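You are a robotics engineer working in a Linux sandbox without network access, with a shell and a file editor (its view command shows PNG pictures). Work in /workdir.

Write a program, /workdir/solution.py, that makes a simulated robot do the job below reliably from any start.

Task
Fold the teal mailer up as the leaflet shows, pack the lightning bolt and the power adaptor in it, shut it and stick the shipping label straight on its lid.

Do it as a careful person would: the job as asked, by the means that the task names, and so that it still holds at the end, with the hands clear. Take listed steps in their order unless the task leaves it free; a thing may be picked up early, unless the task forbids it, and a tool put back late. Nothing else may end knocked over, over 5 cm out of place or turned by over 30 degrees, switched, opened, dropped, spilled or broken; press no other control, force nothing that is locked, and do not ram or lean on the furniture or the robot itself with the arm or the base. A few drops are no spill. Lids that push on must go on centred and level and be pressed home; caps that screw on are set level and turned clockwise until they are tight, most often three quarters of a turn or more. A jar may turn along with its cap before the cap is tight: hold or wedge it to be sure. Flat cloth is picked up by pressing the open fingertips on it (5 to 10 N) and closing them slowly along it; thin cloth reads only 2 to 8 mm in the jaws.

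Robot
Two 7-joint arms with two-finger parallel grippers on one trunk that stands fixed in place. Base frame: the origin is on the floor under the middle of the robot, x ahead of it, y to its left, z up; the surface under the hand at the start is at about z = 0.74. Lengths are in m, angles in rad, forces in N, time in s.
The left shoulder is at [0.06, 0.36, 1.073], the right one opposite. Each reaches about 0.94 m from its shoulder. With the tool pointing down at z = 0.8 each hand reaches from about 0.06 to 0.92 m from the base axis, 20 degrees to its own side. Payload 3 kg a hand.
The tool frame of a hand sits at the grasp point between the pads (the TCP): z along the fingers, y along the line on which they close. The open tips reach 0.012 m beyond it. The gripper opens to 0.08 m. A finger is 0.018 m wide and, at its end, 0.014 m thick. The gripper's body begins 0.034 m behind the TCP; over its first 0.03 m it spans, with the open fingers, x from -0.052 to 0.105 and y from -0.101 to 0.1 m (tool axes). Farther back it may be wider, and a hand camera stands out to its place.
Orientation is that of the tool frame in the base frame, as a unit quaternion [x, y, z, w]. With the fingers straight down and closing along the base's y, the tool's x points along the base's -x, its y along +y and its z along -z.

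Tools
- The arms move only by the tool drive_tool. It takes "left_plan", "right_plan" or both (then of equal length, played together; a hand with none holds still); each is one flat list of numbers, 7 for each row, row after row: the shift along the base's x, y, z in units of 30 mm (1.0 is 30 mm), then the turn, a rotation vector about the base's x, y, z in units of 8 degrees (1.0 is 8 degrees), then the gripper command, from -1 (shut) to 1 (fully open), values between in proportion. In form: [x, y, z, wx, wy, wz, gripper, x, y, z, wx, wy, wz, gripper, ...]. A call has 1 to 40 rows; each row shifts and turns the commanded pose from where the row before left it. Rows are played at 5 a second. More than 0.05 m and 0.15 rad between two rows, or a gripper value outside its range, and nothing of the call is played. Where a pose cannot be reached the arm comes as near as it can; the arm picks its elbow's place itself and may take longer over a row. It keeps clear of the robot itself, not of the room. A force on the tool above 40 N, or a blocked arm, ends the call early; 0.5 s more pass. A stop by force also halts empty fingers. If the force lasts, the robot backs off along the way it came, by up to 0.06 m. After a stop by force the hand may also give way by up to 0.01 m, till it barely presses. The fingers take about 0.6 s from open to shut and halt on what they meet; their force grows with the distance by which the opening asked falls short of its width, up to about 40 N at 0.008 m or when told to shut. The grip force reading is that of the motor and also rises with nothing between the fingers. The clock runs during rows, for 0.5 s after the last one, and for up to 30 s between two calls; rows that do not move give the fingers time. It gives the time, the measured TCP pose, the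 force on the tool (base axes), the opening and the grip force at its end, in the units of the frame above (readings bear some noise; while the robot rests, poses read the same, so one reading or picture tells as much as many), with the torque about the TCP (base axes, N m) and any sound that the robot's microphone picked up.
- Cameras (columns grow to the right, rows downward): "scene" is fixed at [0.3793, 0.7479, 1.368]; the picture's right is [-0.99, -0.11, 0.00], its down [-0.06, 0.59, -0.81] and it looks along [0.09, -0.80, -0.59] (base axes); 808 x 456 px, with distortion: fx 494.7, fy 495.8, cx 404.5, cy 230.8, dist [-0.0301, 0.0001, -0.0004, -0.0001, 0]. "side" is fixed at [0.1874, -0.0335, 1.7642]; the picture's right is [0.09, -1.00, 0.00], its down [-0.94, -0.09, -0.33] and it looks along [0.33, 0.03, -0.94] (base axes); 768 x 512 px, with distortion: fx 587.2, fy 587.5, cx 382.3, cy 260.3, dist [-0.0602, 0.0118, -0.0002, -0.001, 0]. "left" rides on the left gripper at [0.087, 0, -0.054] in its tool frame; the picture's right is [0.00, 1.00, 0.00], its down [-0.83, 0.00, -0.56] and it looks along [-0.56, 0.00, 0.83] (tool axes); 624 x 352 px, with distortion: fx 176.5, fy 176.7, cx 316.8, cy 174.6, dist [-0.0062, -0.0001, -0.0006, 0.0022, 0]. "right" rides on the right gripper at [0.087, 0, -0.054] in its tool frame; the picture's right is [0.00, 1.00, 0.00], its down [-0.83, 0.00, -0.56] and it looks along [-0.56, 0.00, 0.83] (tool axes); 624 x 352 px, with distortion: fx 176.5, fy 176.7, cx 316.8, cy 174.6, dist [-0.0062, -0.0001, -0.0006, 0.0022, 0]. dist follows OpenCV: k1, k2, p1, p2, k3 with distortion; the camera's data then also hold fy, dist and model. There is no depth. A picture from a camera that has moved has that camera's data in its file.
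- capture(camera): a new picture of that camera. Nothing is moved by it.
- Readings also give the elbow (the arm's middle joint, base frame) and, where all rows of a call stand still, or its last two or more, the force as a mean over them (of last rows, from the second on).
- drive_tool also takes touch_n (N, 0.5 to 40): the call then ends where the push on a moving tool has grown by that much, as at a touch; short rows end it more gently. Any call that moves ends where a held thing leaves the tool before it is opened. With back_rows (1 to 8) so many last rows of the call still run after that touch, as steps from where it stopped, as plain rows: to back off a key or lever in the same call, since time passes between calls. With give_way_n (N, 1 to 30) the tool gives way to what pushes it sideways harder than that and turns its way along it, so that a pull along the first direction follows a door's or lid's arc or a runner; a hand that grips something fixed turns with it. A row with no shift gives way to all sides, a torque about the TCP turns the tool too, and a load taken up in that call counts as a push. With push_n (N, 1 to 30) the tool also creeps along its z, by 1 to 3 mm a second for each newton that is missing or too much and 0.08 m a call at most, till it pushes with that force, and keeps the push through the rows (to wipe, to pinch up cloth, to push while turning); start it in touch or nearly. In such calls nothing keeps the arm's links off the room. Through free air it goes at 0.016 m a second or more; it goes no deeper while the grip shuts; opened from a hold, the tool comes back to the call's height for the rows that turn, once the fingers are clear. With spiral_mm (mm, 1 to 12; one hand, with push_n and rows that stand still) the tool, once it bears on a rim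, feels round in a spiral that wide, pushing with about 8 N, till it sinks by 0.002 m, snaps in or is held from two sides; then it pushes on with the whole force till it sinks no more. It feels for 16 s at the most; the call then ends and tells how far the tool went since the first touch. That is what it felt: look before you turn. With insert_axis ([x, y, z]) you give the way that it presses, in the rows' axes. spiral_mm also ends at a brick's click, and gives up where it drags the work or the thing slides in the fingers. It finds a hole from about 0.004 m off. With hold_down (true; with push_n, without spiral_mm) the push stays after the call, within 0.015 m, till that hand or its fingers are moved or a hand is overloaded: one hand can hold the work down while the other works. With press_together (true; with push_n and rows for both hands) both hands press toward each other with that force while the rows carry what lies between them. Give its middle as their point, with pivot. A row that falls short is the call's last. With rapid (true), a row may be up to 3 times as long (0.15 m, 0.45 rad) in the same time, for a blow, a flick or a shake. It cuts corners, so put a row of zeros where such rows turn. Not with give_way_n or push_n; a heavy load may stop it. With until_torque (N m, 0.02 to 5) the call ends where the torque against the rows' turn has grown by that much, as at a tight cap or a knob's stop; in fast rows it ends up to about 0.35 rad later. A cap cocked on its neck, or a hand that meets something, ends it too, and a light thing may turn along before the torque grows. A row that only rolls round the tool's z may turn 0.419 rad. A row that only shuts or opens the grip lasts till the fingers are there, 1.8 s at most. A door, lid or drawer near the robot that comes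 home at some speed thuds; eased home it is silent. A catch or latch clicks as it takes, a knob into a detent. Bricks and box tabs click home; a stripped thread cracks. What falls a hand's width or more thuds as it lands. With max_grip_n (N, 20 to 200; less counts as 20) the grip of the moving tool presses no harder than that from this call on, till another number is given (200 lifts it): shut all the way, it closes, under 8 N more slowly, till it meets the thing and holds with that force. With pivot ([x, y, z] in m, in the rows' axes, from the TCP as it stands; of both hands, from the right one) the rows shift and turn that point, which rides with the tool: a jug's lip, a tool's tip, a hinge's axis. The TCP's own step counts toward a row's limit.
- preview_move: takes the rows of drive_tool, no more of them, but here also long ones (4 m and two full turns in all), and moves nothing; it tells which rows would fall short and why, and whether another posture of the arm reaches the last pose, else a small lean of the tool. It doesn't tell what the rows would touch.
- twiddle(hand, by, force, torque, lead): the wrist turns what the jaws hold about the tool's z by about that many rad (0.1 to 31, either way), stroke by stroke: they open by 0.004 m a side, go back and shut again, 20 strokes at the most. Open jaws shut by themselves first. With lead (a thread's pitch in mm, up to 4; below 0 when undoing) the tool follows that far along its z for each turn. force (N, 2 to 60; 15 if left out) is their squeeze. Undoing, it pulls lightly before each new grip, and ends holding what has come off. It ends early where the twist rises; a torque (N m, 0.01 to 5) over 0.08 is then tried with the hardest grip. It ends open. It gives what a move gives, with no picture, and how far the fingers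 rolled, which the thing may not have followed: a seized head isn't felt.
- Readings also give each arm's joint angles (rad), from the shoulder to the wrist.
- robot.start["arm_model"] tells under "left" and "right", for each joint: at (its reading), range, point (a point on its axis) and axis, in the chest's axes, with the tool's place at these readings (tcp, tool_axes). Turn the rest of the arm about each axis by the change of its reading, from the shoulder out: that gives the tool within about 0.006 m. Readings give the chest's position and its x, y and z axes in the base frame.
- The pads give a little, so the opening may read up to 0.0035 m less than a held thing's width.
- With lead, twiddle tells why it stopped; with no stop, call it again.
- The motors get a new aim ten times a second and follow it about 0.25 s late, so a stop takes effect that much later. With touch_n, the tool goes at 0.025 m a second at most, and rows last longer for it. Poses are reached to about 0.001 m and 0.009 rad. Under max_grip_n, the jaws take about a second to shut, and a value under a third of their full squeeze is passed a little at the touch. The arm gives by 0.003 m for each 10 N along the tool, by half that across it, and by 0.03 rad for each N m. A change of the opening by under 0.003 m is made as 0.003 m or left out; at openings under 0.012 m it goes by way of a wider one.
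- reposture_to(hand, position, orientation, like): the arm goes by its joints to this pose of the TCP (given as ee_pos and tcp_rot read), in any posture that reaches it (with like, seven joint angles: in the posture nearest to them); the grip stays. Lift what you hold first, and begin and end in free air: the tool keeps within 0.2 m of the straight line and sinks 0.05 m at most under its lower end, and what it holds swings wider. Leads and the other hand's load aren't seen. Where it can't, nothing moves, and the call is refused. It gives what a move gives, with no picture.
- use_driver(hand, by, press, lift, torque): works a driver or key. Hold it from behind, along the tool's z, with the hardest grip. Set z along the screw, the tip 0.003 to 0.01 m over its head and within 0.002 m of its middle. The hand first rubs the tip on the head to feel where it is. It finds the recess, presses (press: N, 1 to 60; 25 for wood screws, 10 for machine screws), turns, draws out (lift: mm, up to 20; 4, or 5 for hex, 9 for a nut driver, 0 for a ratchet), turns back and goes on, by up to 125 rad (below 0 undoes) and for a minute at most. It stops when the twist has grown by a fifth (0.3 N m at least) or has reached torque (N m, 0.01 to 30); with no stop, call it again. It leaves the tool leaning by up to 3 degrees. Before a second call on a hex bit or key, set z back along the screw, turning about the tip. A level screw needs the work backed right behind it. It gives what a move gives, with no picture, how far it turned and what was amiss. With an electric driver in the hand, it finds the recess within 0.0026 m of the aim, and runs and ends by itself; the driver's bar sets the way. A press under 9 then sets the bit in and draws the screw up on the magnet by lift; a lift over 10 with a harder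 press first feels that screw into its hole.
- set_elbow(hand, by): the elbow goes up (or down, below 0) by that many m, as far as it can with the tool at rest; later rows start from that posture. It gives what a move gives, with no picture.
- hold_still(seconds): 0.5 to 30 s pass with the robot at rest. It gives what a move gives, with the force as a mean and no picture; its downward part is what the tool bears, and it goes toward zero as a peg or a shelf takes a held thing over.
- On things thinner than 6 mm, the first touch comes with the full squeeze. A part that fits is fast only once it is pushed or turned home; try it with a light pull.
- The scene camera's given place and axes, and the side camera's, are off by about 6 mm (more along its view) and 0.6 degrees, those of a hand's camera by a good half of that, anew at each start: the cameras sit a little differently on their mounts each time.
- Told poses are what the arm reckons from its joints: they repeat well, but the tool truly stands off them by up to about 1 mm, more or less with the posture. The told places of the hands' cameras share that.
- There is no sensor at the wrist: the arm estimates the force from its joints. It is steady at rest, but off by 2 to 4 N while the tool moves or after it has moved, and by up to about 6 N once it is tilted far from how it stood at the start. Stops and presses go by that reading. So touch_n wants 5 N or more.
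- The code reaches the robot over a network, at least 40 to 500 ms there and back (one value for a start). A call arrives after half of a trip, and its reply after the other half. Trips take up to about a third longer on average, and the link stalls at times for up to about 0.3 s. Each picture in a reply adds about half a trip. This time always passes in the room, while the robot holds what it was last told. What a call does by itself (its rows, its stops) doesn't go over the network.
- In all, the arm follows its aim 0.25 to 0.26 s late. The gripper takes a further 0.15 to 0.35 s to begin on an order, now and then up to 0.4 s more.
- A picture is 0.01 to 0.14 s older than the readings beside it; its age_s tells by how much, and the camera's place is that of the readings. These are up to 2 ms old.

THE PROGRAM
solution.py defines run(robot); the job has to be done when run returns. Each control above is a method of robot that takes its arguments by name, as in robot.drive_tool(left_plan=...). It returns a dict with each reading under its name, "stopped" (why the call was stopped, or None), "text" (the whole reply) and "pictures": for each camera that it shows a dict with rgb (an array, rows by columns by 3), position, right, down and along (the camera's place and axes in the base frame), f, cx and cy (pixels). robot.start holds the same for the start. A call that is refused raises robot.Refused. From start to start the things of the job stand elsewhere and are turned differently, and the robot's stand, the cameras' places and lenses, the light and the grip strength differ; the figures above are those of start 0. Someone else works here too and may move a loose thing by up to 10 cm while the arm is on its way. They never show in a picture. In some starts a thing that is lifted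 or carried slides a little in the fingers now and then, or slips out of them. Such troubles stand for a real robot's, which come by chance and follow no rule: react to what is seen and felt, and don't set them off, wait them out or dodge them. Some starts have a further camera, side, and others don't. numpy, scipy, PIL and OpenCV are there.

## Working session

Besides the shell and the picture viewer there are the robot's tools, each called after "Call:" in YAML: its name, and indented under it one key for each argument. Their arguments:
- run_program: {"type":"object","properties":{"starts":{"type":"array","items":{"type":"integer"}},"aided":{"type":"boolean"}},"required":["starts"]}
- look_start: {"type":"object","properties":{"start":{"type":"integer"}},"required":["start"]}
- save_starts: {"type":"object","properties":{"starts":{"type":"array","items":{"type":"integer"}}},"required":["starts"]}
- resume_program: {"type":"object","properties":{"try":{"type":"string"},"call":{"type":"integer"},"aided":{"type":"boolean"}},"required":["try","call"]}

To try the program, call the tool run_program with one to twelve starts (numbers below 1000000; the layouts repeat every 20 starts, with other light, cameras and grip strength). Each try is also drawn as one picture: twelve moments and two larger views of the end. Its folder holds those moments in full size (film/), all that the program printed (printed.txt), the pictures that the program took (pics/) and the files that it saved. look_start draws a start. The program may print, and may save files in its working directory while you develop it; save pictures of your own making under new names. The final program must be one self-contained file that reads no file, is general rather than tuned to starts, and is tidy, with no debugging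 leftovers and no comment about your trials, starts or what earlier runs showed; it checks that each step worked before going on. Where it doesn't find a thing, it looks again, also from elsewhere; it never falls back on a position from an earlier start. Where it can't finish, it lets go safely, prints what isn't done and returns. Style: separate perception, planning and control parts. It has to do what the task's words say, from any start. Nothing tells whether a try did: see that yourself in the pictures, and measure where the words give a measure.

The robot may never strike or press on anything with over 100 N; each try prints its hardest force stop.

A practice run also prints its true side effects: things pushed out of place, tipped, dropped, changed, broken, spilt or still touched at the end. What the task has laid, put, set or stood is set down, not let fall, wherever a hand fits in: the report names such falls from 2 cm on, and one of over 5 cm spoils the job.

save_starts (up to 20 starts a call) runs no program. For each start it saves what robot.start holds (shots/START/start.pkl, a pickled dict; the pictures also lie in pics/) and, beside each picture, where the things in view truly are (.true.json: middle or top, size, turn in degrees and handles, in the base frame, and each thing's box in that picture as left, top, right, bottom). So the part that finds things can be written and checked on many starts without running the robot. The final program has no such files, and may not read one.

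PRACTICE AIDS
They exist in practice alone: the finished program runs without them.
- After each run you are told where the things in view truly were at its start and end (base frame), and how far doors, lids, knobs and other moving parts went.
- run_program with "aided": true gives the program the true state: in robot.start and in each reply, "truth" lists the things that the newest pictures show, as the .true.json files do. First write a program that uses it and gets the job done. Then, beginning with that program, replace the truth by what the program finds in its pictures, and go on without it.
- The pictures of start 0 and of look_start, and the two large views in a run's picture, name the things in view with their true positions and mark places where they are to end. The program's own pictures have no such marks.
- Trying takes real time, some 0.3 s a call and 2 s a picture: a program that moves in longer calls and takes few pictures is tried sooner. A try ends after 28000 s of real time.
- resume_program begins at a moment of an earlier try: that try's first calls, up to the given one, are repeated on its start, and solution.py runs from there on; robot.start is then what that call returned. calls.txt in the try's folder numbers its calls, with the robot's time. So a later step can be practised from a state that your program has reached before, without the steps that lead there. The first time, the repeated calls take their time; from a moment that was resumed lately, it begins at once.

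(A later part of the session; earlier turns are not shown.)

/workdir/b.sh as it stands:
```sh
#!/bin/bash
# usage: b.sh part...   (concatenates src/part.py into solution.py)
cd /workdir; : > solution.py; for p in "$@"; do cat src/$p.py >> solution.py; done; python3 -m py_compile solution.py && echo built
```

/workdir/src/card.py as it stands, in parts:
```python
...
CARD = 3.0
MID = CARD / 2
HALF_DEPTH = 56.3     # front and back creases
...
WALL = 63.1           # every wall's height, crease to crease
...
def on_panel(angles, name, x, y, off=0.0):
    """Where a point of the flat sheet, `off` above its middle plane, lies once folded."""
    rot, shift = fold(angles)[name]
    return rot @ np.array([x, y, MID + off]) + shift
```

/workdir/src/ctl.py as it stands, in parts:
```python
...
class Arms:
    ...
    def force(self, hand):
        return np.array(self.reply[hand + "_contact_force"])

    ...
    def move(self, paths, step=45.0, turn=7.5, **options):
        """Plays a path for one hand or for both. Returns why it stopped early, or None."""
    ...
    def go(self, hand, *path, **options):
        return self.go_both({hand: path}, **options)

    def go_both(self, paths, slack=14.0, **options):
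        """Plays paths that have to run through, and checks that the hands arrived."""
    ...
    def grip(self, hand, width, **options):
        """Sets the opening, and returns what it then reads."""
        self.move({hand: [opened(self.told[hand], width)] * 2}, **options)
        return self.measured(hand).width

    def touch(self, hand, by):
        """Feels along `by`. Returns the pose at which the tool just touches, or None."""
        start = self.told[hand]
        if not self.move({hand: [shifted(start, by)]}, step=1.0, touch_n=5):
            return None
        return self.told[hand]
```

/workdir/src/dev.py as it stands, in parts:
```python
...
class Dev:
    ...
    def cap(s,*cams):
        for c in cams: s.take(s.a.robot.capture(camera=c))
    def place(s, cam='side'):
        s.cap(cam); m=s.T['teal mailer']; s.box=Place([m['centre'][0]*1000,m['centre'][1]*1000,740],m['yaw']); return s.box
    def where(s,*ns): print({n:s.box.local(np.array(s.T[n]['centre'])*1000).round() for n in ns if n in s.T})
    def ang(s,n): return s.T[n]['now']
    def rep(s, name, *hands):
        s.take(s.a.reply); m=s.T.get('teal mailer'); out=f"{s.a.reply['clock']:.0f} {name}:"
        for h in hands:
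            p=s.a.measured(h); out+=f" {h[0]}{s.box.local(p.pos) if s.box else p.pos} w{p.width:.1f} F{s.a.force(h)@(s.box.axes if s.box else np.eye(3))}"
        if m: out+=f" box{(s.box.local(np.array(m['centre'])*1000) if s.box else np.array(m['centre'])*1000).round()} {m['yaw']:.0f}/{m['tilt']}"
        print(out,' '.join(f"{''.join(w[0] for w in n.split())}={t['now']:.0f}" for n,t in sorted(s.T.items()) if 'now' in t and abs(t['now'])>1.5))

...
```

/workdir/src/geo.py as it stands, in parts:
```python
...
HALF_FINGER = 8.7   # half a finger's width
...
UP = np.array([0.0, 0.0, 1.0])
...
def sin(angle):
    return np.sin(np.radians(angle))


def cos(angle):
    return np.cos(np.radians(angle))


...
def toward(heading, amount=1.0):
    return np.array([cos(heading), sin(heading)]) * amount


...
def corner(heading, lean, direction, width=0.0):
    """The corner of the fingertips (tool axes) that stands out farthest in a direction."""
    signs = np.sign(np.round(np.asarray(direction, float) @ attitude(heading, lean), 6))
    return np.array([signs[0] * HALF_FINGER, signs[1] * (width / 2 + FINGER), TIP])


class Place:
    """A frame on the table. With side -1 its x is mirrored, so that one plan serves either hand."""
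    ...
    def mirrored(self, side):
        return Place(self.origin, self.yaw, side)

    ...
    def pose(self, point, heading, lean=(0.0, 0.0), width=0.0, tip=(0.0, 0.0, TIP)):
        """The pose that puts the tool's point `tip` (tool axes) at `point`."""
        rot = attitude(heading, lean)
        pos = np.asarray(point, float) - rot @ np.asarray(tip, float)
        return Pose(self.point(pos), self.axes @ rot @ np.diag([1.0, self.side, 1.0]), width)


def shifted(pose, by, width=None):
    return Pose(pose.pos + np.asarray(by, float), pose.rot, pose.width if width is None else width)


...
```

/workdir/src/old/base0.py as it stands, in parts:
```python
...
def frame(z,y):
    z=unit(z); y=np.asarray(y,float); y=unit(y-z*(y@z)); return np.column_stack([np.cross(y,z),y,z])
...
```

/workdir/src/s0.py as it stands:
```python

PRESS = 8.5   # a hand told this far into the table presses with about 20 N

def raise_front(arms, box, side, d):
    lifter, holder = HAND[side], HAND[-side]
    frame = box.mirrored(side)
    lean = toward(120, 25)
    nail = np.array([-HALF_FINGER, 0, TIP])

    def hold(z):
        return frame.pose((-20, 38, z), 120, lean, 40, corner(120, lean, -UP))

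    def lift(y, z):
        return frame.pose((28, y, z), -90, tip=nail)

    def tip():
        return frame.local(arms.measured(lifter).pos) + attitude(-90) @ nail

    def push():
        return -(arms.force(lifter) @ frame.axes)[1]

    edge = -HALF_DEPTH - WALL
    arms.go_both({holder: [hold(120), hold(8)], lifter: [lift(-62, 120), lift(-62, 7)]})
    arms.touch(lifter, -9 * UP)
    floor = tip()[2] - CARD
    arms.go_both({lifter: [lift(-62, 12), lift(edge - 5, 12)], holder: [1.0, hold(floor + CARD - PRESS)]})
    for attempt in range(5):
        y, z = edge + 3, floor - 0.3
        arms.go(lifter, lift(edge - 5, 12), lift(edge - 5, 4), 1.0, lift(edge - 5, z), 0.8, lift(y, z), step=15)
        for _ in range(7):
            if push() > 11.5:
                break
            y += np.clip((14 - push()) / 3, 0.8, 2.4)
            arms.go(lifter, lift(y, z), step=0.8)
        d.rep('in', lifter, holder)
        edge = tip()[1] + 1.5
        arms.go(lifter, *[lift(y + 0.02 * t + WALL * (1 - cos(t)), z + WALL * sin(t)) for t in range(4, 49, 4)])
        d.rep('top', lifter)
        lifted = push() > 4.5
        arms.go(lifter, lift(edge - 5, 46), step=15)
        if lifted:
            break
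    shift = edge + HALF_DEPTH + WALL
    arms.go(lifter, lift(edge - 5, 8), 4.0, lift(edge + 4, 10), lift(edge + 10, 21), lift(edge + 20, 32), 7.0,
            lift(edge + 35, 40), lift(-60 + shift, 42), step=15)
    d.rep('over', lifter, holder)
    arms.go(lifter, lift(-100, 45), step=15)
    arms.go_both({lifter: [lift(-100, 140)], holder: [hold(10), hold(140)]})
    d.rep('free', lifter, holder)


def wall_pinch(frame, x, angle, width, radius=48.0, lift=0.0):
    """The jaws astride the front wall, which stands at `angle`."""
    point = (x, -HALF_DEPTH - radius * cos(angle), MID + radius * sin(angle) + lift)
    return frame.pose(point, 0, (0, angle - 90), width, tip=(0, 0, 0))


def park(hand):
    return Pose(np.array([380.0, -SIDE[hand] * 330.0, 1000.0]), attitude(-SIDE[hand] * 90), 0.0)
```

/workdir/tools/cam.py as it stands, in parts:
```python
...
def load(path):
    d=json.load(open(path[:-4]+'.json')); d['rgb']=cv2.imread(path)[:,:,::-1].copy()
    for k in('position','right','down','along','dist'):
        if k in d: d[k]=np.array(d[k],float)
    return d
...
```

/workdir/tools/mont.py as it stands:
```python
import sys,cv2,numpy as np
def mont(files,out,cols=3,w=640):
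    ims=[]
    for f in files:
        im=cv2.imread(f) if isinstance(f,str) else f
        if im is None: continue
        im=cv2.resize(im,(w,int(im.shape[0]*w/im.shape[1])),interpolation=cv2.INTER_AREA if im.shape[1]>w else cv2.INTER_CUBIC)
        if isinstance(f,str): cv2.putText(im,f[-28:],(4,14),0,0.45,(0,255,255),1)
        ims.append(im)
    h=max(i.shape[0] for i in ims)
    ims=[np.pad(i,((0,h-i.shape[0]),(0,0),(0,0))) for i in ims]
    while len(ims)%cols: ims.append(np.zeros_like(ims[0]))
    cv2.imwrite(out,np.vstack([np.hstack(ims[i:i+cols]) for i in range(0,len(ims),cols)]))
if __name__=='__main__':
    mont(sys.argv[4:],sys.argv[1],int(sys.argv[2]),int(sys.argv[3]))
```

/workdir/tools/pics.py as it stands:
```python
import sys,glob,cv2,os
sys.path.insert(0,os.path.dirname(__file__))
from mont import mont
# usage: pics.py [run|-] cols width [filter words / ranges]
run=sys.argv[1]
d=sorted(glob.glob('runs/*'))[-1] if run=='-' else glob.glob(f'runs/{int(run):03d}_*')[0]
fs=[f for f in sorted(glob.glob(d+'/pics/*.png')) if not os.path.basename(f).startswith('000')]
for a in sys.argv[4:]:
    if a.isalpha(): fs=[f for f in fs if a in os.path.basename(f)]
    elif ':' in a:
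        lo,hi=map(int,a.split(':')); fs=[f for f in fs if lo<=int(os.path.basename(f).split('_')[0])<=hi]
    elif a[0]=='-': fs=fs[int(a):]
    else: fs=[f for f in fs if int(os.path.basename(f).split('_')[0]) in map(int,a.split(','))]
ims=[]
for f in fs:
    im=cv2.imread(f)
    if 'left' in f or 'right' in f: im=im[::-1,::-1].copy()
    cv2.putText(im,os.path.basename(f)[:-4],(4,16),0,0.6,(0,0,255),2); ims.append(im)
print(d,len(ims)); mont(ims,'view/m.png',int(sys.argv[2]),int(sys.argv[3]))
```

Call:
run_program:
  starts: [16]
  aided: true

```text
start 16: the program ran to its end; ended at 19 s after 6 calls; force stops 1, the hardest at 40 N; side effects: order box is still touched; picture: runs/022_start16/film.png
truly, at the start (base frame, m): teal mailer middle [0.423, 0.002, 0.741], turned -82.0 degrees; lightning bolt middle [0.537, 0.267, 0.748], turned -145.0 degrees; teal mailer inside top [0.427, 0.002, 0.743], turned -82.0 degrees; power adaptor middle [0.549, 0.404, 0.751], turned 160.0 degrees; shipping label middle [0.602, -0.355, 0.815], turned -65.0 degrees; label feeder middle [0.637, -0.339, 0.777], turned -65.0 degrees; teal mailer left lid wing middle [0.582, 0.13, 0.741], turned to 0.0 degrees (shut 90.0, open 0.0); teal mailer right back ear middle [0.525, -0.1, 0.741], turned to 0.0 degrees (shut 90.0, open 0.0); teal mailer right inner wall middle [0.45, -0.191, 0.741], turned to 0.0 degrees (shut 90.0, open 0.0); teal mailer right wall top middle [0.445, -0.157, 0.741], turned to 0.0 degrees (shut 90.0, open 0.0); teal mailer left back ear middle [0.493, 0.127, 0.741], turned to 0.0 degrees (shut 90.0, open 0.0); teal mailer right lid wing middle [0.611, -0.079, 0.741], turned to 0.0 degrees (shut 90.0, open 0.0); teal mailer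 right outer wall middle [0.44, -0.122, 0.741], turned to -0.0 degrees (shut 90.0, open 0.0); teal mailer left inner wall middle [0.397, 0.194, 0.741], turned to 0.0 degrees (shut 90.0, open 0.0); pink neon reel middle [0.875, 0.38, 0.758], turned 12.0 degrees; teal mailer left wall top middle [0.401, 0.16, 0.741], turned to 0.0 degrees (shut 90.0, open 0.0)
truly, at the end (base frame, m): teal mailer middle [0.425, 0.002, 0.741], turned -82.0 degrees; lightning bolt middle [0.537, 0.267, 0.748], turned -145.0 degrees; teal mailer inside top [0.429, 0.002, 0.743], turned -82.0 degrees; power adaptor middle [0.549, 0.404, 0.751], turned 160.0 degrees; shipping label middle [0.602, -0.355, 0.815], turned -65.0 degrees; teal mailer front wall middle [0.339, -0.011, 0.742], turned to 0.0 degrees (shut 90.0, open 0.0); teal mailer back wall middle [0.513, 0.014, 0.742], turned to 0.0 degrees (shut 90.0, open 0.0); teal mailer right front ear middle [0.356, -0.124, 0.742], turned to 0.0 degrees (shut 90.0, open 0.0); teal mailer left back ear middle [0.495, 0.128, 0.742], turned to 0.0 degrees (shut 90.0, open 0.0); teal mailer left outer wall middle [0.408, 0.125, 0.742], turned to 0.0 degrees (shut 90.0, open 0.0); teal mailer lid middle [0.598, 0.026, 0.742], turned to -0.0 degrees (shut 90.0, open 0.0); teal mailer right back ear middle [0.527, -0.1, 0.742], turned to 0.0 degrees (shut 90.0, open 0.0); teal mailer left wall top middle [0.403, 0.16, 0.742], turned to -0.0 degrees (shut 90.0, open 0.0); teal mailer left front ear middle [0.323, 0.103, 0.742], turned to 0.0 degrees (shut 90.0, open 0.0); teal mailer right outer wall middle [0.443, -0.122, 0.742], turned to 0.0 degrees (shut 90.0, open 0.0); teal mailer left lid wing middle [0.584, 0.13, 0.742], turned to 0.0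 degrees (shut 90.0, open 0.0)
truly, parts that move: teal mailer left lid wing turns from 90 (shut) to 0 (open) degrees: 0 at the start, 0 to 0 on the way, 0 at the end; teal mailer right back ear turns from 90 (shut) to 0 (open) degrees: 0 at the start, 0 to 0 on the way, 0 at the end; teal mailer right inner wall turns from 90 (shut) to 0 (open) degrees: 0 at the start, 0 to 0 on the way, 0 at the end; teal mailer right wall top turns from 90 (shut) to 0 (open) degrees: 0 at the start, 0 to 0 on the way, -0 at the end; teal mailer left back ear turns from 90 (shut) to 0 (open) degrees: 0 at the start, 0 to 0 on the way, 0 at the end; teal mailer right lid wing turns from 90 (shut) to 0 (open) degrees: 0 at the start, 0 to 0 on the way, 0 at the end; teal mailer right outer wall turns from 90 (shut) to 0 (open) degrees: -0 at the start, -0 to -0 on the way, 0 at the end; teal mailer left inner wall turns from 90 (shut) to 0 (open) degrees: 0 at the start, 0 to 0 on the way, 0 at the end
TROUBLE a move was stopped: stopped in row 3 (left hand): the force on the tool passed its limit at 40 N (the readings are from after the stop); the
clock: 18.3
left_ee_pos: [0.4582, 0.0261, 0.7581]
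left_tcp_rot: [0.923, 0.32, -0.201, 0.071]
left_contact_force: [0.4, 0.8, 5.4]
left_moment: [0.01, 0.36, 0.29]
left_grip_width: 0.0398
left_grip_force: 0.0
left_joint angles: [0.155, 0.63, 0.443, 2.185, 0.279, 0.546, -2.187]
left_elbow: [0.2979, 0.2869, 1.2838]
right_ee_pos: [0.3017, -0.0439, 0.7526]
right_tcp_rot: [-0.072, 0.997, -0.002, -0.001]
right_contact_force: 
18 trouble: l[-19.   38.2  18.1] w39.8 F[-0.7  0.5  5.4] r[  28.6 -126.5   12.6] w0.0 F[-1.2 -1.5  0.2] box[0. 2. 1.] -82/0
```

```bash
cd /workdir && python3 - <<'E'
s=open('src/s0.py').read()
s=s.replace('''    def hold(z):
        return frame.pose((-20, 38, z),''','''    def hold(z, pull=0.0):
        return frame.pose((-20, 41 - pull, z),''')
s=s.replace("[1.0, hold(floor + CARD - PRESS)]","[1.5, hold(floor + CARD), 1.0, hold(floor + CARD - PRESS, 4.0)]")
s=s.replace("y, z = edge + 3,","y, z = edge + 4,").replace("np.clip((14 - push()) / 3, 0.8, 2.4)","np.clip((13 - push()) / 2, 0.8, 3.0)")
s=s.replace("edge = tip()[1] + 1.5","edge = tip()[1] + 1.0")
s=s.replace("            if push() > 11.5:","            print(round(push(),1),end=' ')\n            if push() > 11.5:")
open('src/s0.py','w').write(s)
E
./b.sh geo card ctl dev s0 x2
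```

```text
built
```

Call:
run_program:
  starts: [16]
  aided: true

```text
start 16: the program ran to its end; ended at 45 s after 17 calls; force stops 1, the hardest at 40 N; side effects: order box front is still touched; picture: runs/023_start16/film.png
truly, at the start (base frame, m): teal mailer middle [0.423, 0.002, 0.741], turned -82.0 degrees; lightning bolt middle [0.537, 0.267, 0.748], turned -145.0 degrees; teal mailer inside top [0.427, 0.002, 0.743], turned -82.0 degrees; power adaptor middle [0.549, 0.404, 0.751], turned 160.0 degrees; shipping label middle [0.602, -0.355, 0.815], turned -65.0 degrees; label feeder middle [0.637, -0.339, 0.777], turned -65.0 degrees; teal mailer left lid wing middle [0.582, 0.13, 0.741], turned to 0.0 degrees (shut 90.0, open 0.0); teal mailer right back ear middle [0.525, -0.1, 0.741], turned to 0.0 degrees (shut 90.0, open 0.0); teal mailer right inner wall middle [0.45, -0.191, 0.741], turned to 0.0 degrees (shut 90.0, open 0.0); teal mailer right wall top middle [0.445, -0.157, 0.741], turned to 0.0 degrees (shut 90.0, open 0.0); teal mailer left back ear middle [0.493, 0.127, 0.741], turned to 0.0 degrees (shut 90.0, open 0.0); teal mailer right lid wing middle [0.611, -0.079, 0.741], turned to 0.0 degrees (shut 90.0, open 0.0); teal mailer right outer wall middle [0.44, -0.122, 0.741], turned to -0.0 degrees (shut 90.0, open 0.0); teal mailer left inner wall middle [0.397, 0.194, 0.741], turned to 0.0 degrees (shut 90.0, open 0.0); pink neon reel middle [0.875, 0.38, 0.758], turned 12.0 degrees; teal mailer left wall top middle [0.401, 0.16, 0.741], turned to 0.0 degrees (shut 90.0, open 0.0)
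truly, at the end (base frame, m): teal mailer middle [0.422, 0.002, 0.741], turned -81.0 degrees; lightning bolt middle [0.537, 0.267, 0.748], turned -145.0 degrees; teal mailer inside top [0.426, 0.002, 0.743], turned -81.0 degrees; power adaptor middle [0.549, 0.404, 0.751], turned 160.0 degrees; shipping label middle [0.602, -0.355, 0.815], turned -65.0 degrees; teal mailer right front ear middle [0.385, -0.121, 0.772], turned to 0.0 degrees (shut 90.0, open 0.0); teal mailer front wall middle [0.367, -0.008, 0.773], turned to 90.4 degrees (shut 90.0, open 0.0); teal mailer right outer wall middle [0.443, -0.122, 0.742], turned to 0.1 degrees (shut 90.0, open 0.0); teal mailer right wall top middle [0.448, -0.156, 0.742], turned to 0.0 degrees (shut 90.0, open 0.0); teal mailer right inner wall middle [0.454, -0.19, 0.742], turned to 0.0 degrees (shut 90.0, open 0.0); teal mailer right back ear middle [0.526, -0.098, 0.742], turned to 0.2 degrees (shut 90.0, open 0.0); teal mailer back wall middle [0.509, 0.016, 0.742], turned to -0.0 degrees (shut 90.0, open 0.0); teal mailer left front ear middle [0.348, 0.106, 0.772], turned to 0.0 degrees (shut 90.0, open 0.0); teal mailer left outer wall middle [0.402, 0.125, 0.742], turned to 0.0 degrees (shut 90.0, open 0.0); teal mailer left back ear middle [0.489, 0.129, 0.742], turned to 0.0 degrees (shut 90.0, open 0.0); teal mailer left wall top middle [0.397, 0.159, 0.742], turned to 0.0 degrees (shut 90.0, open 0.0)
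truly, parts that move: teal mailer left lid wing turns from 90 (shut) to 0 (open) degrees: 0 at the start, 0 to 0 on the way, 0 at the end; teal mailer right back ear turns from 90 (shut) to 0 (open) degrees: 0 at the start, 0 to 0.2 on the way, 0.2 at the end; teal mailer right inner wall turns from 90 (shut) to 0 (open) degrees: 0 at the start, 0 to 0 on the way, 0 at the end; teal mailer right wall top turns from 90 (shut) to 0 (open) degrees: 0 at the start, 0 to 0 on the way, 0 at the end; teal mailer left back ear turns from 90 (shut) to 0 (open) degrees: 0 at the start, 0 to 0 on the way, 0 at the end; teal mailer right lid wing turns from 90 (shut) to 0 (open) degrees: 0 at the start, 0 to 0 on the way, 0 at the end; teal mailer right outer wall turns from 90 (shut) to 0 (open) degrees: -0 at the start, -0 to 0.1 on the way, 0.1 at the end; teal mailer left inner wall turns from 90 (shut) to 0 (open) degrees: 0 at the start, 0 to 0 on the way, 0 at the end
8.2 14.5 19 in: r[  28.4 -127.6   12.4] w0.0 F[  2.1 -14.5   7.3] l[-18.6  38.4  17.7] w39.8 F[-1.4  5.8 18.9] box[ 1. -0.  1.] -82/0 
22 top: r[  29.1 -105.    59.9] w0.0 F[  3.7 -15.7   9.2] box[1. 2. 1.] -81/0 fw=47
29 over: r[ 28.  -75.1  57.6] w0.0 F[-1.3 -7.8 11.2] l[-18.6  39.4  17.9] w39.5 F[-1.5  6.9 18.8] box[1. 2. 1.] -81/0 fw=80
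32 free: r[  28.4 -116.8  152.3] w0.0 F[-0.7 -0.7 -0.5] l[-18.6  37.8 154.2] w39.8 F[0.  0.3 0.6] box[1. 2. 2.] -81/0 fw=39
35 seen: box[0. 0. 2.] -81/0 fw=39
5.2
42 pinched: r[ 60.3 -82.1  48.1] w5.2 F[0.6 1.  7.6] box[-0. 16.  1.] -81/0 fw=46
TROUBLE a move was stopped: stopped in row 7 (right hand): the force on the tool passed its limit at 40 N (the readings are from after the stop); th
clock: 44.9
left_ee_pos: [0.3803, 0.3292, 1.0001]
left_tcp_rot: [0.707, 0.708, 0.0, -0.001]
left_contact_force: [0.5, -1.9, -0.9]
left_moment: [0.19, 0.17, 0.1]
left_grip_width: 0.0
left_grip_force: 33.6
left_joint angles: [-0.18, -0.658, 0.295, 2.857, 0.222, 0.934, -1.646]
left_elbow: [-0.064, 0.3129, 1.3711]
right_ee_pos: [0.3775, -0.0669, 0.8053]
right_tcp_rot: [0.761, -0.648, -0.014, 0.017]
right_contact_force: [
45 trouble: l[-331.2    7.2  260.1] w0.0 F[ 2.   0.2 -0.9] r[ 59.6 -57.5  65.3] w2.6 F[-3.9 -1.3  8.8] box[-1. -3.  1.] -81/0 fw=90
```

```bash
cd /workdir && python3 - <<'E'
s=open('src/s0.py').read()
a=s.index("    shift = edge +"); b=s.index("    d.rep('free'")
s=s[:a]+'''    def behind(angle):
        back = np.clip((angle - 20) / 2, 0, 25)
        slope = max(angle, 90 - back)
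        y = edge + WALL * (1 - cos(angle)) + 10 * cos(slope) - MID * sin(angle)
        return frame.pose((28, y, MID + WALL * sin(angle) - 10 * sin(slope)), -90, (0, -back), tip=nail)

    arms.go(lifter, lift(edge - 5, 8), *[behind(angle) for angle in range(15, 136, 6)], step=15)
    d.rep('over', lifter, holder)
    arms.go(lifter, *[behind(angle) for angle in range(125, 54, -10)])
    arms.go_both({lifter: [shifted(arms.told[lifter], frame.axes @ (0, -20, 90))], holder: [hold(10), hold(140)]})
'''+s[b:]
s=s.replace("lean = toward(120, 25)","lean = toward(100, 24)").replace("(-20, 41 - pull, z), 120, lean, 40, corner(120, lean, -UP))","(0, 46 - pull, z), 100, lean, 40, corner(100, lean, -UP))")
s=s.replace("            print(round(push(),1),end=' ')\n","")
open('src/s0.py','w').write(s)
E
cat > src/x2.py <<'E'

def main(a,d):
    B=d.place()
    raise_front(a,B,1,d)
    a.go('left',park('left')); B=d.place(); d.rep('seen')
    h='right'; w=d.ang('front wall')
    a.go(h,wall_pinch(B,60,w,40,130),wall_pinch(B,60,w,40)); d.cap(h)
    print(a.grip(h,0)); d.rep('pinched',h)
    a.go(h,wall_pinch(B,60,w,0,lift=15),wall_pinch(B,60,w-15,0,lift=50),step=8,turn=4); d.rep('lifted',h)
    G=Place([410,0,740],-90)
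    a.go(h,wall_pinch(G,60,w-15,0,lift=50),step=15,turn=4); d.box=G; d.cap('scene'); d.rep('carried',h)
    d.cap('side'); d.where('tuck flap','left lid wing')
E
./b.sh geo card ctl dev s0 x2
```

```text
built
```

Call:
run_program:
  starts: [16]
  aided: true

```text
start 16: the program ran to its end; ended at 19 s after 6 calls; force stops 1, the hardest at 40 N; side effects: order box is still touched; picture: runs/024_start16/film.png
truly, at the start (base frame, m): teal mailer middle [0.423, 0.002, 0.741], turned -82.0 degrees; lightning bolt middle [0.537, 0.267, 0.748], turned -145.0 degrees; teal mailer inside top [0.427, 0.002, 0.743], turned -82.0 degrees; power adaptor middle [0.549, 0.404, 0.751], turned 160.0 degrees; shipping label middle [0.602, -0.355, 0.815], turned -65.0 degrees; label feeder middle [0.637, -0.339, 0.777], turned -65.0 degrees; teal mailer left lid wing middle [0.582, 0.13, 0.741], turned to 0.0 degrees (shut 90.0, open 0.0); teal mailer right back ear middle [0.525, -0.1, 0.741], turned to 0.0 degrees (shut 90.0, open 0.0); teal mailer right inner wall middle [0.45, -0.191, 0.741], turned to 0.0 degrees (shut 90.0, open 0.0); teal mailer right wall top middle [0.445, -0.157, 0.741], turned to 0.0 degrees (shut 90.0, open 0.0); teal mailer left back ear middle [0.493, 0.127, 0.741], turned to 0.0 degrees (shut 90.0, open 0.0); teal mailer right lid wing middle [0.611, -0.079, 0.741], turned to 0.0 degrees (shut 90.0, open 0.0); teal mailer right outer wall middle [0.44, -0.122, 0.741], turned to -0.0 degrees (shut 90.0, open 0.0); teal mailer left inner wall middle [0.397, 0.194, 0.741], turned to 0.0 degrees (shut 90.0, open 0.0); pink neon reel middle [0.875, 0.38, 0.758], turned 12.0 degrees; teal mailer left wall top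 middle [0.401, 0.16, 0.741], turned to 0.0 degrees (shut 90.0, open 0.0)
truly, at the end (base frame, m): teal mailer middle [0.424, 0.002, 0.741], turned -82.0 degrees; lightning bolt middle [0.537, 0.267, 0.748], turned -145.0 degrees; teal mailer inside top [0.428, 0.002, 0.743], turned -82.0 degrees; power adaptor middle [0.549, 0.404, 0.751], turned 160.0 degrees; shipping label middle [0.602, -0.355, 0.815], turned -65.0 degrees; teal mailer back wall middle [0.512, 0.014, 0.741], turned to 0.0 degrees (shut 90.0, open 0.0); teal mailer front wall middle [0.338, -0.011, 0.742], turned to 0.0 degrees (shut 90.0, open 0.0); teal mailer right front ear middle [0.355, -0.124, 0.742], turned to 0.0 degrees (shut 90.0, open 0.0); teal mailer right back ear middle [0.526, -0.1, 0.742], turned to 0.0 degrees (shut 90.0, open 0.0); teal mailer left back ear middle [0.494, 0.128, 0.742], turned to 0.0 degrees (shut 90.0, open 0.0); teal mailer right outer wall middle [0.442, -0.122, 0.742], turned to 0.0 degrees (shut 90.0, open 0.0); teal mailer left outer wall middle [0.407, 0.125, 0.742], turned to 0.1 degrees (shut 90.0, open 0.0); teal mailer lid middle [0.597, 0.026, 0.742], turned to -0.0 degrees (shut 90.0, open 0.0); teal mailer left front ear middle [0.323, 0.103, 0.742], turned to 0.0 degrees (shut 90.0, open 0.0); teal mailer right wall top middle [0.447, -0.157, 0.742], turned to -0.0 degrees (shut 90.0, open 0.0); teal mailer left wall top middle [0.402, 0.16, 0.742], turned to -0.0 degrees (shut 90.0, open 0.0)
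truly, parts that move: teal mailer left lid wing turns from 90 (shut) to 0 (open) degrees: 0 at the start, 0 to 0 on the way, 0 at the end; teal mailer right back ear turns from 90 (shut) to 0 (open) degrees: 0 at the start, 0 to 0 on the way, 0 at the end; teal mailer right inner wall turns from 90 (shut) to 0 (open) degrees: 0 at the start, 0 to 0 on the way, 0 at the end; teal mailer right wall top turns from 90 (shut) to 0 (open) degrees: 0 at the start, 0 to 0 on the way, -0 at the end; teal mailer left back ear turns from 90 (shut) to 0 (open) degrees: 0 at the start, 0 to 0 on the way, 0 at the end; teal mailer right lid wing turns from 90 (shut) to 0 (open) degrees: 0 at the start, 0 to 0 on the way, 0 at the end; teal mailer right outer wall turns from 90 (shut) to 0 (open) degrees: -0 at the start, -0 to -0 on the way, 0 at the end; teal mailer left inner wall turns from 90 (shut) to 0 (open) degrees: 0 at the start, 0 to 0 on the way, 0 at the end
TROUBLE a move was stopped: stopped in row 2 (left hand): the force on the tool passed its limit at 40 N (the readings are from after the stop); the
clock: 18.9
left_ee_pos: [0.4656, 0.007, 0.758]
left_tcp_rot: [0.967, 0.153, -0.2, 0.032]
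left_contact_force: [0.2, 0.2, 2.9]
left_moment: [-0.22, 0.3, 0.23]
left_grip_width: 0.0395
left_grip_force: 0.0
left_joint angles: [0.089, 0.73, 0.541, 2.042, -0.063, 0.719, -2.217]
left_elbow: [0.319, 0.2941, 1.2612]
right_ee_pos: [0.3006, -0.0431, 0.7525]
right_tcp_rot: [-0.07, 0.998, 0.0, -0.004]
right_contact_force: [-1.3, 
19 trouble: l[ 1.  42.9 18. ] w39.5 F[-0.2  0.2  2.9] r[  27.6 -127.5   12.5] w0.0 F[ 0.5 -1.4  2.7] box[0. 1. 1.] -82/0
```

```bash
cd /workdir && python3 - <<'E'
s=open('src/s0.py').read()
a=s.index("    def push():"); b=s.index("    def behind(angle)")
s=s[:a]+'''    def felt(hand):
        return (arms.force(hand) @ frame.axes)[1]

    def bite(edge):
        """Squeezes the sheet between the lifter and the holder's pull, then drags its edge up."""
        y, z, pull = edge + 2.5, floor - 0.2, 4.0
        paths = {lifter: [15.0, lift(edge - 5, 12), lift(edge - 5, 4), 1.0, lift(edge - 5, z), 0.8, lift(y, z)],
                 holder: [3.0, hold(floor + CARD + 1), 1.0, hold(floor + CARD - PRESS, pull)]}
        for _ in range(6):
            if arms.move(paths, step=0.8):
                d.rep('STOP', lifter, holder)
                return False, tip()[1]
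            d.rep('in', lifter, holder)
            if -felt(lifter) > 10.5:
                break
            y += np.clip((12.5 + felt(lifter)) / 2, 0.8, 3.0)
            pull += np.clip((7 - felt(holder)) / 3, 0, 2)
            paths = {lifter: [lift(y, z)], holder: [hold(floor + CARD - PRESS, pull)]}
        edge = tip()[1] + 1.0
        stopped = arms.move({lifter: [lift(y + WALL * (1 - cos(t)), z + WALL * sin(t)) for t in range(4, 49, 4)]})
        d.rep('top', lifter, holder)
        return not stopped and -felt(lifter) > 4.5, edge

    edge = -HALF_DEPTH - WALL
    arms.go_both({holder: [hold(120), hold(8)], lifter: [lift(-62, 120), lift(-62, 7)]})
    arms.touch(lifter, -9 * UP)
    floor = tip()[2] - CARD
    arms.go(lifter, lift(-62, 12), lift(edge - 5, 12))
    for _ in range(6):
        lifted, edge = bite(edge)
        arms.go(lifter, lift(edge - 5, tip()[2] + 2), step=15)
        if lifted:
            break

'''+s[b:]
s=s.replace("PRESS = 8.5","PRESS = 9.0")
open('src/s0.py','w').write(s)
E
./b.sh geo card ctl dev s0 x2
```

```text
built
```

Call:
run_program:
  starts: [16]
  aided: true

```text
start 16: the program ran to its end; ended at 49 s after 20 calls; force stops 0; side effects: order box front is still touched; picture: runs/025_start16/film.png
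truly, at the start (base frame, m): teal mailer middle [0.423, 0.002, 0.741], turned -82.0 degrees; lightning bolt middle [0.537, 0.267, 0.748], turned -145.0 degrees; teal mailer inside top [0.427, 0.002, 0.743], turned -82.0 degrees; power adaptor middle [0.549, 0.404, 0.751], turned 160.0 degrees; shipping label middle [0.602, -0.355, 0.815], turned -65.0 degrees; label feeder middle [0.637, -0.339, 0.777], turned -65.0 degrees; teal mailer left lid wing middle [0.582, 0.13, 0.741], turned to 0.0 degrees (shut 90.0, open 0.0); teal mailer right back ear middle [0.525, -0.1, 0.741], turned to 0.0 degrees (shut 90.0, open 0.0); teal mailer right inner wall middle [0.45, -0.191, 0.741], turned to 0.0 degrees (shut 90.0, open 0.0); teal mailer right wall top middle [0.445, -0.157, 0.741], turned to 0.0 degrees (shut 90.0, open 0.0); teal mailer left back ear middle [0.493, 0.127, 0.741], turned to 0.0 degrees (shut 90.0, open 0.0); teal mailer right lid wing middle [0.611, -0.079, 0.741], turned to 0.0 degrees (shut 90.0, open 0.0); teal mailer right outer wall middle [0.44, -0.122, 0.741], turned to -0.0 degrees (shut 90.0, open 0.0); teal mailer left inner wall middle [0.397, 0.194, 0.741], turned to 0.0 degrees (shut 90.0, open 0.0); pink neon reel middle [0.875, 0.38, 0.758], turned 12.0 degrees; teal mailer left wall top middle [0.401, 0.16, 0.741], turned to 0.0 degrees (shut 90.0, open 0.0)
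truly, at the end (base frame, m): teal mailer middle [0.409, 0.0, 0.782], turned -90.0 degrees; lightning bolt middle [0.537, 0.267, 0.748], turned -145.0 degrees; teal mailer inside top [0.413, 0.0, 0.783], turned -90.0 degrees; power adaptor middle [0.549, 0.404, 0.751], turned 160.0 degrees; shipping label middle [0.602, -0.355, 0.815], turned -65.0 degrees; teal mailer right front ear middle [0.335, -0.115, 0.815], turned to -0.4 degrees (shut 90.0, open 0.0); teal mailer front wall middle [0.335, 0.0, 0.816], turned to 45.3 degrees (shut 90.0, open 0.0); teal mailer right outer wall middle [0.409, -0.125, 0.782], turned to 0.1 degrees (shut 90.0, open 0.0); teal mailer right wall top middle [0.409, -0.16, 0.782], turned to -0.0 degrees (shut 90.0, open 0.0); teal mailer right inner wall middle [0.409, -0.195, 0.783], turned to -0.0 degrees (shut 90.0, open 0.0); teal mailer left front ear middle [0.335, 0.114, 0.814], turned to -0.4 degrees (shut 90.0, open 0.0); teal mailer right back ear middle [0.495, -0.115, 0.769], turned to 0.1 degrees (shut 90.0, open 0.0); teal mailer back wall middle [0.496, 0.0, 0.769], turned to 0.2 degrees (shut 90.0, open 0.0); teal mailer left outer wall middle [0.409, 0.125, 0.781], turned to 0.0 degrees (shut 90.0, open 0.0); teal mailer left wall top middle [0.409, 0.159, 0.781], turned to -0.0 degrees (shut 90.0, open 0.0); teal mailer left back ear middle [0.494, 0.115, 0.769], turned to 0.0 degrees (shut 90.0, open 0.0)
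truly, parts that move: teal mailer left lid wing turns from 90 (shut) to 0 (open) degrees: 0 at the start, 0 to 0 on the way, 0 at the end; teal mailer right back ear turns from 90 (shut) to 0 (open) degrees: 0 at the start, 0 to 0.1 on the way, 0.1 at the end; teal mailer right inner wall turns from 90 (shut) to 0 (open) degrees: 0 at the start, 0 to 0 on the way, -0 at the end; teal mailer right wall top turns from 90 (shut) to 0 (open) degrees: 0 at the start, 0 to 0 on the way, -0 at the end; teal mailer left back ear turns from 90 (shut) to 0 (open) degrees: 0 at the start, 0 to 0 on the way, 0 at the end; teal mailer right lid wing turns from 90 (shut) to 0 (open) degrees: 0 at the start, 0 to 0 on the way, 0 at the end; teal mailer right outer wall turns from 90 (shut) to 0 (open) degrees: -0 at the start, -0 to 0.2 on the way, 0.1 at the end; teal mailer left inner wall turns from 90 (shut) to 0 (open) degrees: 0 at the start, 0 to 0 on the way, -0 at the end
15 in: r[  28.2 -128.1   12.4] w0.0 F[-2.3 -6.5  2. ] l[ 0.1 42.4 17.6] w39.5 F[-5.1  1.4 22.2] box[ 1. -0.  1.] -82/0 
17 in: r[  28.3 -127.9   12.4] w0.0 F[ -1.8 -12.6   3.7] l[ 0.1 42.4 17.6] w39.5 F[-2.1  5.9 20.1] box[ 1. -0.  1.] -82/0 
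20 top: r[  28.8 -106.1   59.4] w0.0 F[ -0.3 -13.3   5.1] l[ 0.1 43.7 17.6] w39.5 F[-1.2  8.4 18.6] box[1. 2. 1.] -82/0 fw=47
28 over: r[ 27.2 -33.1  47.2] w0.0 F[-1.1 -4.8  2.9] l[ 0.5 43.1 17.8] w39.5 F[-1.7  7.7 18.9] box[1. 1. 1.] -82/0 fw=134
32 free: r[  28.1 -121.1  142.5] w0.0 F[-0.4 -0.2 -0.6] l[ -0.   43.  154.2] w39.5 F[0.  0.2 0.4] box[ 1. -0.  2.] -82/0 fw=68
35 seen: box[0. 0. 2.] -82/0 fw=68
2.6
43 pinched: r[ 59.6 -73.6  45.7] w2.6 F[0.4 0.5 1.1] box[0. 0. 2.] -82/0 fw=68
45 lifted: r[ 59.5 -84.6  89.7] w2.6 F[-0.5 -0.6  0.2] box[ 1. -1. 43.] -82/9 fw=46
47 carried: r[ 59.7 -84.5  88.8] w2.6 F[-0.4 -1.4  1. ] box[ 1. -1. 42.] -90/9 fw=45
{}
```

```bash
cd /workdir && python3 - <<'E'
import pickle,numpy as np
np.set_printoptions(precision=3,suppress=True)
s=pickle.load(open('shots/16/start.pkl','rb'))
for h in ('left','right'):
    m=s['arm_model'][h]
    print(h,{k:v for k,v in m.items() if k!='joints'} if isinstance(m,dict) else None)
    for j in (m['joints'] if 'joints' in m else m): print('  ',j)
print([k for k in s])
E
cat tools/geom.py | head -40
```

```text
left {'at': [0.07802, 0.08482, 0.04381, 2.0443, -0.00436, 1.01247, 0.12339], 'range': [[-2.86234, 2.86234], [-1.72788, 1.72788], [-2.86234, 2.86234], [0.10472, 3.03687], [-2.86234, 2.86234], [-0.57596, 3.12414], [-3.64774, 2.07694]], 'point': [[0.06, 0.36, 0.0], [0.06, 0.36, 0.0], [0.0867, 0.3579, 0.3149], [0.1683, 0.3479, 0.3079], [0.5349, 0.3026, 0.1745], [0.5349, 0.3026, 0.1745], [0.6222, 0.2918, 0.0675]], 'axis': [[0.0, 0.0, -1.0], [0.0779, 0.997, 0.0], [-0.0844, 0.0066, -0.9964], [0.1213, 0.9926, -0.0037], [-0.8417, 0.1048, 0.5297], [0.1236, 0.9923, 0.0], [-0.0001, 0.0, 1.0]], 'slides': [False, False, False, False, False, False, False], 'tcp': [0.6222, 0.2918, -0.0325], 'tool_axes': [[-1.0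, 0.0006, -0.0001], [0.0006, 1.0, 0.0], [0.0001, 0.0, -1.0]]}
   at
   range
   point
   axis
   slides
   tcp
   tool_axes
right {'at': [0.20246, -0.06632, 0.08587, 2.12023, 0.00628, 1.08734, 0.28554], 'range': [[-2.86234, 2.86234], [-1.72788, 1.72788], [-2.86234, 2.86234], [0.10472, 3.03687], [-2.86234, 2.86234], [-0.57596, 3.12414], [-3.64774, 2.07694]], 'point': [[0.06, -0.36, 0.0], [0.06, -0.36, 0.0], [0.0395, -0.3642, 0.3153], [0.1184, -0.3408, 0.3207], [0.4813, -0.2338, 0.2153], [0.4813, -0.2338, 0.2153], [0.5658, -0.2091, 0.1083]], 'axis': [[0.0, 0.0, 1.0], [-0.201, 0.9796, 0.0], [-0.0648, -0.0133, 0.9978], [-0.2842, 0.9588, -0.0057], [0.8497, 0.2491, -0.4648], [-0.2814, 0.9596, -0.0001], [0.0, -0.0001, -1.0]], 'slides': [False, False, False, False, False, False, False], 'tcp': [0.5658, -0.2091, 0.0083], 'tool_axes': [[-1.0, 0.0003, 0.0], [0.0003, 1.0, -0.0001], [0.0, -0.0001, -1.0]]}
   at
   range
   point
   axis
   slides
   tcp
   tool_axes
['stopped', 'text', 'clock', 'left_ee_pos', 'left_tcp_rot', 'left_contact_force', 'left_moment', 'left_grip_width', 'left_grip_force', 'left_joint angles', 'left_elbow', 'right_ee_pos', 'right_tcp_rot', 'right_contact_force', 'right_moment', 'right_grip_width', 'right_grip_force', 'right_joint angles', 'right_elbow', 'chest position', 'chest axes', 'pictures', 'arm_model']
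import json,glob,pickle,os
import numpy as np
from collections import defaultdict
acc=defaultdict(list)
for s in range(20):
    th={}
    for f in glob.glob(f'shots/{s}/pics/*.true.json'):
        for t in json.load(open(f))['things']: th[t['name']]=t
    m=th['teal mailer']; c=np.array(m['centre']); a=np.radians(m['yaw'])
    R=np.array([[np.cos(a),-np.sin(a),0],[np.sin(a),np.cos(a),0],[0,0,1]])
    for n,t in th.items():
        if 'moves' in t:
            acc[n,'centre'].append(R.T@(np.array(t['centre'])-c))
            acc[n,'pivot'].append(R.T@(np.array(t['pivot'])-c))
            acc[n,'axis'].append(R.T@(np.array(t['axis'])))
            acc[n,'so'].append(t['shut_open']+[t['now']])
            for h in t.get('handles',[]): acc[n,'handle'].append(R.T@(np.array(h)-c))
        elif 'top' in t: acc[n,'top'].append(R.T@(np.array(t['top'])-c))
for k in sorted(acc): print(k,len(acc[k]),np.round(np.mean(acc[k],0)*(1000 if k[1] not in('axis','so') else 1),1))
```

```bash
cd /workdir && cat runs/025_start16/calls.txt | tail -4; cat > src/s2.py <<'E'

CARRY = 135.0    # how high the sheet hangs while it is carried
HANGING = 45.0   # the front crease's angle under the sheet's weight


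def wing_pinch(frame, angle, width, out=0.0):
    """The jaws on a lid wing from the side, with the sheet hanging level and its back crease at `angle`."""
    point = on_panel({"back": angle}, "lid", 116 + out, 175) + CARRY * UP
    return frame.pose(point, 90 + angle, (90, 0), width, tip=(0, 0, 0))


def start_back(arms, box, d):
    frame = box.mirrored(-1)
    arms.go("left", shifted(wing_pinch(frame, 0, 80, 70), 60 * UP), wing_pinch(frame, 0, 80, 45))
    d.cap('left'); d.where('left lid wing'); d.rep('beside', 'left')
    arms.go("left", wing_pinch(frame, 0, 80), step=15)
    print(arms.grip("left", 0)); d.rep('wing', 'left', 'right')
    arms.go("left", *[wing_pinch(frame, angle, 0) for angle in range(5, 116, 5)])
    d.rep('115', 'left', 'right')
    arms.go("left", *[wing_pinch(frame, angle, 0) for angle in range(110, 54, -5)])
    arms.grip("left", 50)
    arms.go("left", wing_pinch(frame, 55, 50, 60))
    d.cap('scene'); d.rep('let go', 'left', 'right')


def flap_hold(frame, z):
    return frame.pose((203, 0, z), 0, width=80)


def wall_push(frame, x, way, angle, lean, radius=48.0):
    """The shut fingertips on the outside of the back (way 1) or front (way -1) wall, which stands at `angle`."""
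    off = MID + HALF_FINGER * abs(sin(angle + lean))
    y = HALF_DEPTH + radius * cos(angle) + off * sin(angle)
    return frame.pose((x, way * y, MID + radius * sin(angle) - off * cos(angle)), way * 90, (0, way * lean))


def overfold_walls(arms, box, d):
    left = box.mirrored(-1)
    arms.go_both({"left": [shifted(arms.told["left"], left.axes @ (60, 0, 30)), flap_hold(left, 150)],
                  "right": [wall_pinch(box, 60, 55, 0, lift=30), 8.0, wall_pinch(box, 60, 68, 0, lift=1)]})
    arms.go("left", flap_hold(left, 8), 1.0, flap_hold(left, CARD - PRESS))
    d.rep('held', 'left', 'right')
    arms.grip("right", 30)

    def rear(y, z, lean, x=-20):
        return box.pose((x, y, z), 90, (0, lean))

    arms.go("right", wall_pinch(box, 60, 68, 30, radius=130), box.pose((100, 0, 260), 45), rear(255, 260, 10, 40),
            rear(245, 150, 15), rear(215, 95, 33), rear(175, 52, 45))
    d.cap('scene'); d.rep('behind', 'left', 'right')
    arms.go("right", box.pose((-20, 90, 50), 90, (0, 45)),
            *[wall_push(box, -20, 1, t, np.interp(t, (90, 130), (45, 22))) for t in range(80, 166, 5)], step=10)
    d.cap('scene'); d.rep('over', 'left', 'right')
    arms.go("right", *[wall_push(box, -20, 1, t, np.interp(t, (90, 130), (45, 22))) for t in range(160, 79, -10)],
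            rear(130, 55, 45), rear(150, 120, 20), rear(150, 270, 0))
    d.rep('free', 'left', 'right')
    arms.go("right", box.pose((30, -110, 270), -90), box.pose((-20, -110, 120), -90, (0, -20)), wall_push(box, -20, -1, 50, 30))
    arms.go("right", *[wall_push(box, -20, -1, t, np.interp(t, (90, 130), (30, 22))) for t in range(60, 166, 5)])
    d.rep('over', 'left', 'right')
    arms.go("right", *[wall_push(box, -20, -1, t, np.interp(t, (90, 130), (30, 22))) for t in range(160, 59, -10)],
            box.pose((-20, -110, 120), -90, (0, -20)))
    d.cap('scene'); d.rep('free', 'left', 'right')
E
cat > src/x3.py <<'E'

def main(a,d):
    G=Place([410,0,740],-90); d.box=G
    a.go('right',wall_pinch(G,60,HANGING,0,lift=CARRY),step=15,turn=4); d.cap('scene'); d.rep('carried','right')
    start_back(a,G,d)
    overfold_walls(a,G,d)
E
./b.sh geo card ctl dev s0 s2 x3
```

```text
17 45.4 s drive_tool
18 47.0 s drive_tool
19 47.5 s capture
20 48.2 s capture
built
```

Call:
resume_program:
  try: "025_start16"
  call: 18
  aided: true

```text
start 16: the program ran to its end; ended at 65 s after 7 calls; force stops 0; side effects: order box front is still touched; order box left dust is still touched; picture: runs/026_start16/film.png
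truly, at the start (base frame, m): teal mailer middle [0.423, 0.002, 0.741], turned -82.0 degrees; lightning bolt middle [0.537, 0.267, 0.748], turned -145.0 degrees; teal mailer inside top [0.427, 0.002, 0.743], turned -82.0 degrees; power adaptor middle [0.549, 0.404, 0.751], turned 160.0 degrees; shipping label middle [0.602, -0.355, 0.815], turned -65.0 degrees; label feeder middle [0.637, -0.339, 0.777], turned -65.0 degrees; teal mailer left lid wing middle [0.582, 0.13, 0.741], turned to 0.0 degrees (shut 90.0, open 0.0); teal mailer right back ear middle [0.525, -0.1, 0.741], turned to 0.0 degrees (shut 90.0, open 0.0); teal mailer right inner wall middle [0.45, -0.191, 0.741], turned to 0.0 degrees (shut 90.0, open 0.0); teal mailer right wall top middle [0.445, -0.157, 0.741], turned to 0.0 degrees (shut 90.0, open 0.0); teal mailer left back ear middle [0.493, 0.127, 0.741], turned to 0.0 degrees (shut 90.0, open 0.0); teal mailer right lid wing middle [0.611, -0.079, 0.741], turned to 0.0 degrees (shut 90.0, open 0.0); teal mailer right outer wall middle [0.44, -0.122, 0.741], turned to -0.0 degrees (shut 90.0, open 0.0); teal mailer left inner wall middle [0.397, 0.194, 0.741], turned to 0.0 degrees (shut 90.0, open 0.0); pink neon reel middle [0.875, 0.38, 0.758], turned 12.0 degrees; teal mailer left wall top middle [0.401, 0.16, 0.741], turned to 0.0 degrees (shut 90.0, open 0.0)
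truly, at the end (base frame, m): teal mailer middle [0.413, -0.014, 0.879], turned -95.0 degrees; lightning bolt middle [0.537, 0.267, 0.748], turned -145.0 degrees; teal mailer inside top [0.417, -0.014, 0.881], turned -95.0 degrees; power adaptor middle [0.549, 0.404, 0.751], turned 160.0 degrees; shipping label middle [0.602, -0.355, 0.815], turned -65.0 degrees; teal mailer left lid wing middle [0.596, 0.076, 0.896], turned to 5.5 degrees (shut 90.0, open 0.0); teal mailer right front ear middle [0.325, -0.12, 0.901], turned to -0.4 degrees (shut 90.0, open 0.0); teal mailer front wall middle [0.336, -0.005, 0.894], turned to 52.1 degrees (shut 90.0, open 0.0); teal mailer left back ear middle [0.51, 0.093, 0.882], turned to 0.0 degrees (shut 90.0, open 0.0); teal mailer right outer wall middle [0.401, -0.138, 0.887], turned to 0.1 degrees (shut 90.0, open 0.0); teal mailer right wall top middle [0.398, -0.173, 0.889], turned to -0.0 degrees (shut 90.0, open 0.0); teal mailer lid middle [0.586, -0.029, 0.901], turned to 0.6 degrees (shut 90.0, open 0.0); teal mailer left wall top middle [0.429, 0.145, 0.869], turned to -0.0 degrees (shut 90.0, open 0.0); teal mailer left outer wall middle [0.425, 0.11, 0.871], turned to 0.0 degrees (shut 90.0, open 0.0); teal mailer back wall middle [0.501, -0.022, 0.89], turned to 0.0 degrees (shut 90.0, open 0.0); teal mailer right inner wall middle [0.395, -0.207, 0.892], turned to -0.0 degrees (shut 90.0, open 0.0)
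truly, parts that move: teal mailer left lid wing turns from 90 (shut) to 0 (open) degrees: 0 at the start, 0 to 5.5 on the way, 5.5 at the end; teal mailer right back ear turns from 90 (shut) to 0 (open) degrees: 0 at the start, 0 to 0.1 on the way, 0.1 at the end; teal mailer right inner wall turns from 90 (shut) to 0 (open) degrees: 0 at the start, 0 to 0 on the way, -0 at the end; teal mailer right wall top turns from 90 (shut) to 0 (open) degrees: 0 at the start, 0 to 0 on the way, -0 at the end; teal mailer left back ear turns from 90 (shut) to 0 (open) degrees: 0 at the start, 0 to 0 on the way, 0 at the end; teal mailer right lid wing turns from 90 (shut) to 0 (open) degrees: 0 at the start, 0 to 0 on the way, 0 at the end; teal mailer right outer wall turns from 90 (shut) to 0 (open) degrees: -0 at the start, -0 to 0.2 on the way, 0.1 at the end; teal mailer left inner wall turns from 90 (shut) to 0 (open) degrees: 0 at the start, 0 to 0 on the way, -0 at the end
50 carried: r[ 60.4 -90.1 170.9] w2.6 F[-0.7  0.9  2.2] box[  1.  -2. 125.] -90/12 fw=33
{'left lid wing': array([-105.,  169.,   89.])}
58 beside: l[-161.1  175.6  135.7] w80.0 F[-0.1  2.4  6. ] box[  1.  -2. 125.] -90/12 fw=33
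0.0
63 wing: l[-118.4  177.5  135.2] w0.0 F[-4.6  6.6  3.5] r[ 62.1 -90.9 169.6] w2.6 F[ 5.2 -5.   0.3] box[ 13.   3. 131.] -95/4 fw=44 llw=5
TROUBLE the left hand fell short of its pose
clock: 64.5
left_ee_pos: [0.5834, 0.1183, 0.9085]
left_tcp_rot: [0.705, -0.091, 0.091, 0.697]
left_contact_force: [7.2, 3.6, 5.2]
left_moment: [0.56, 0.12, -0.25]
left_grip_width: 0.0
left_grip_force: 32.1
left_joint angles: [-1.197, 1.721, 1.292, 2.227, -0.091, 0.51, -3.636]
left_elbow: [0.247, 0.6189, 1.003]
left hand out of reach, approached as far as the arm can: row 4 (row 4: joint 2, 7 at its end (1 is at the s
64 trouble: l[-118.3  173.4  168.5] w0.0 F[-3.6  7.2  5.2] r[ 62.1 -90.8 169.5] w2.6 F[ 3.6 -5.4  1.6] box[ 14.   3. 139.] -95/8 fw=52 llw=6
```

```bash
cd /workdir && python3 tools/pics.py 26 2 640
```

```text
runs/026_start16 2
```

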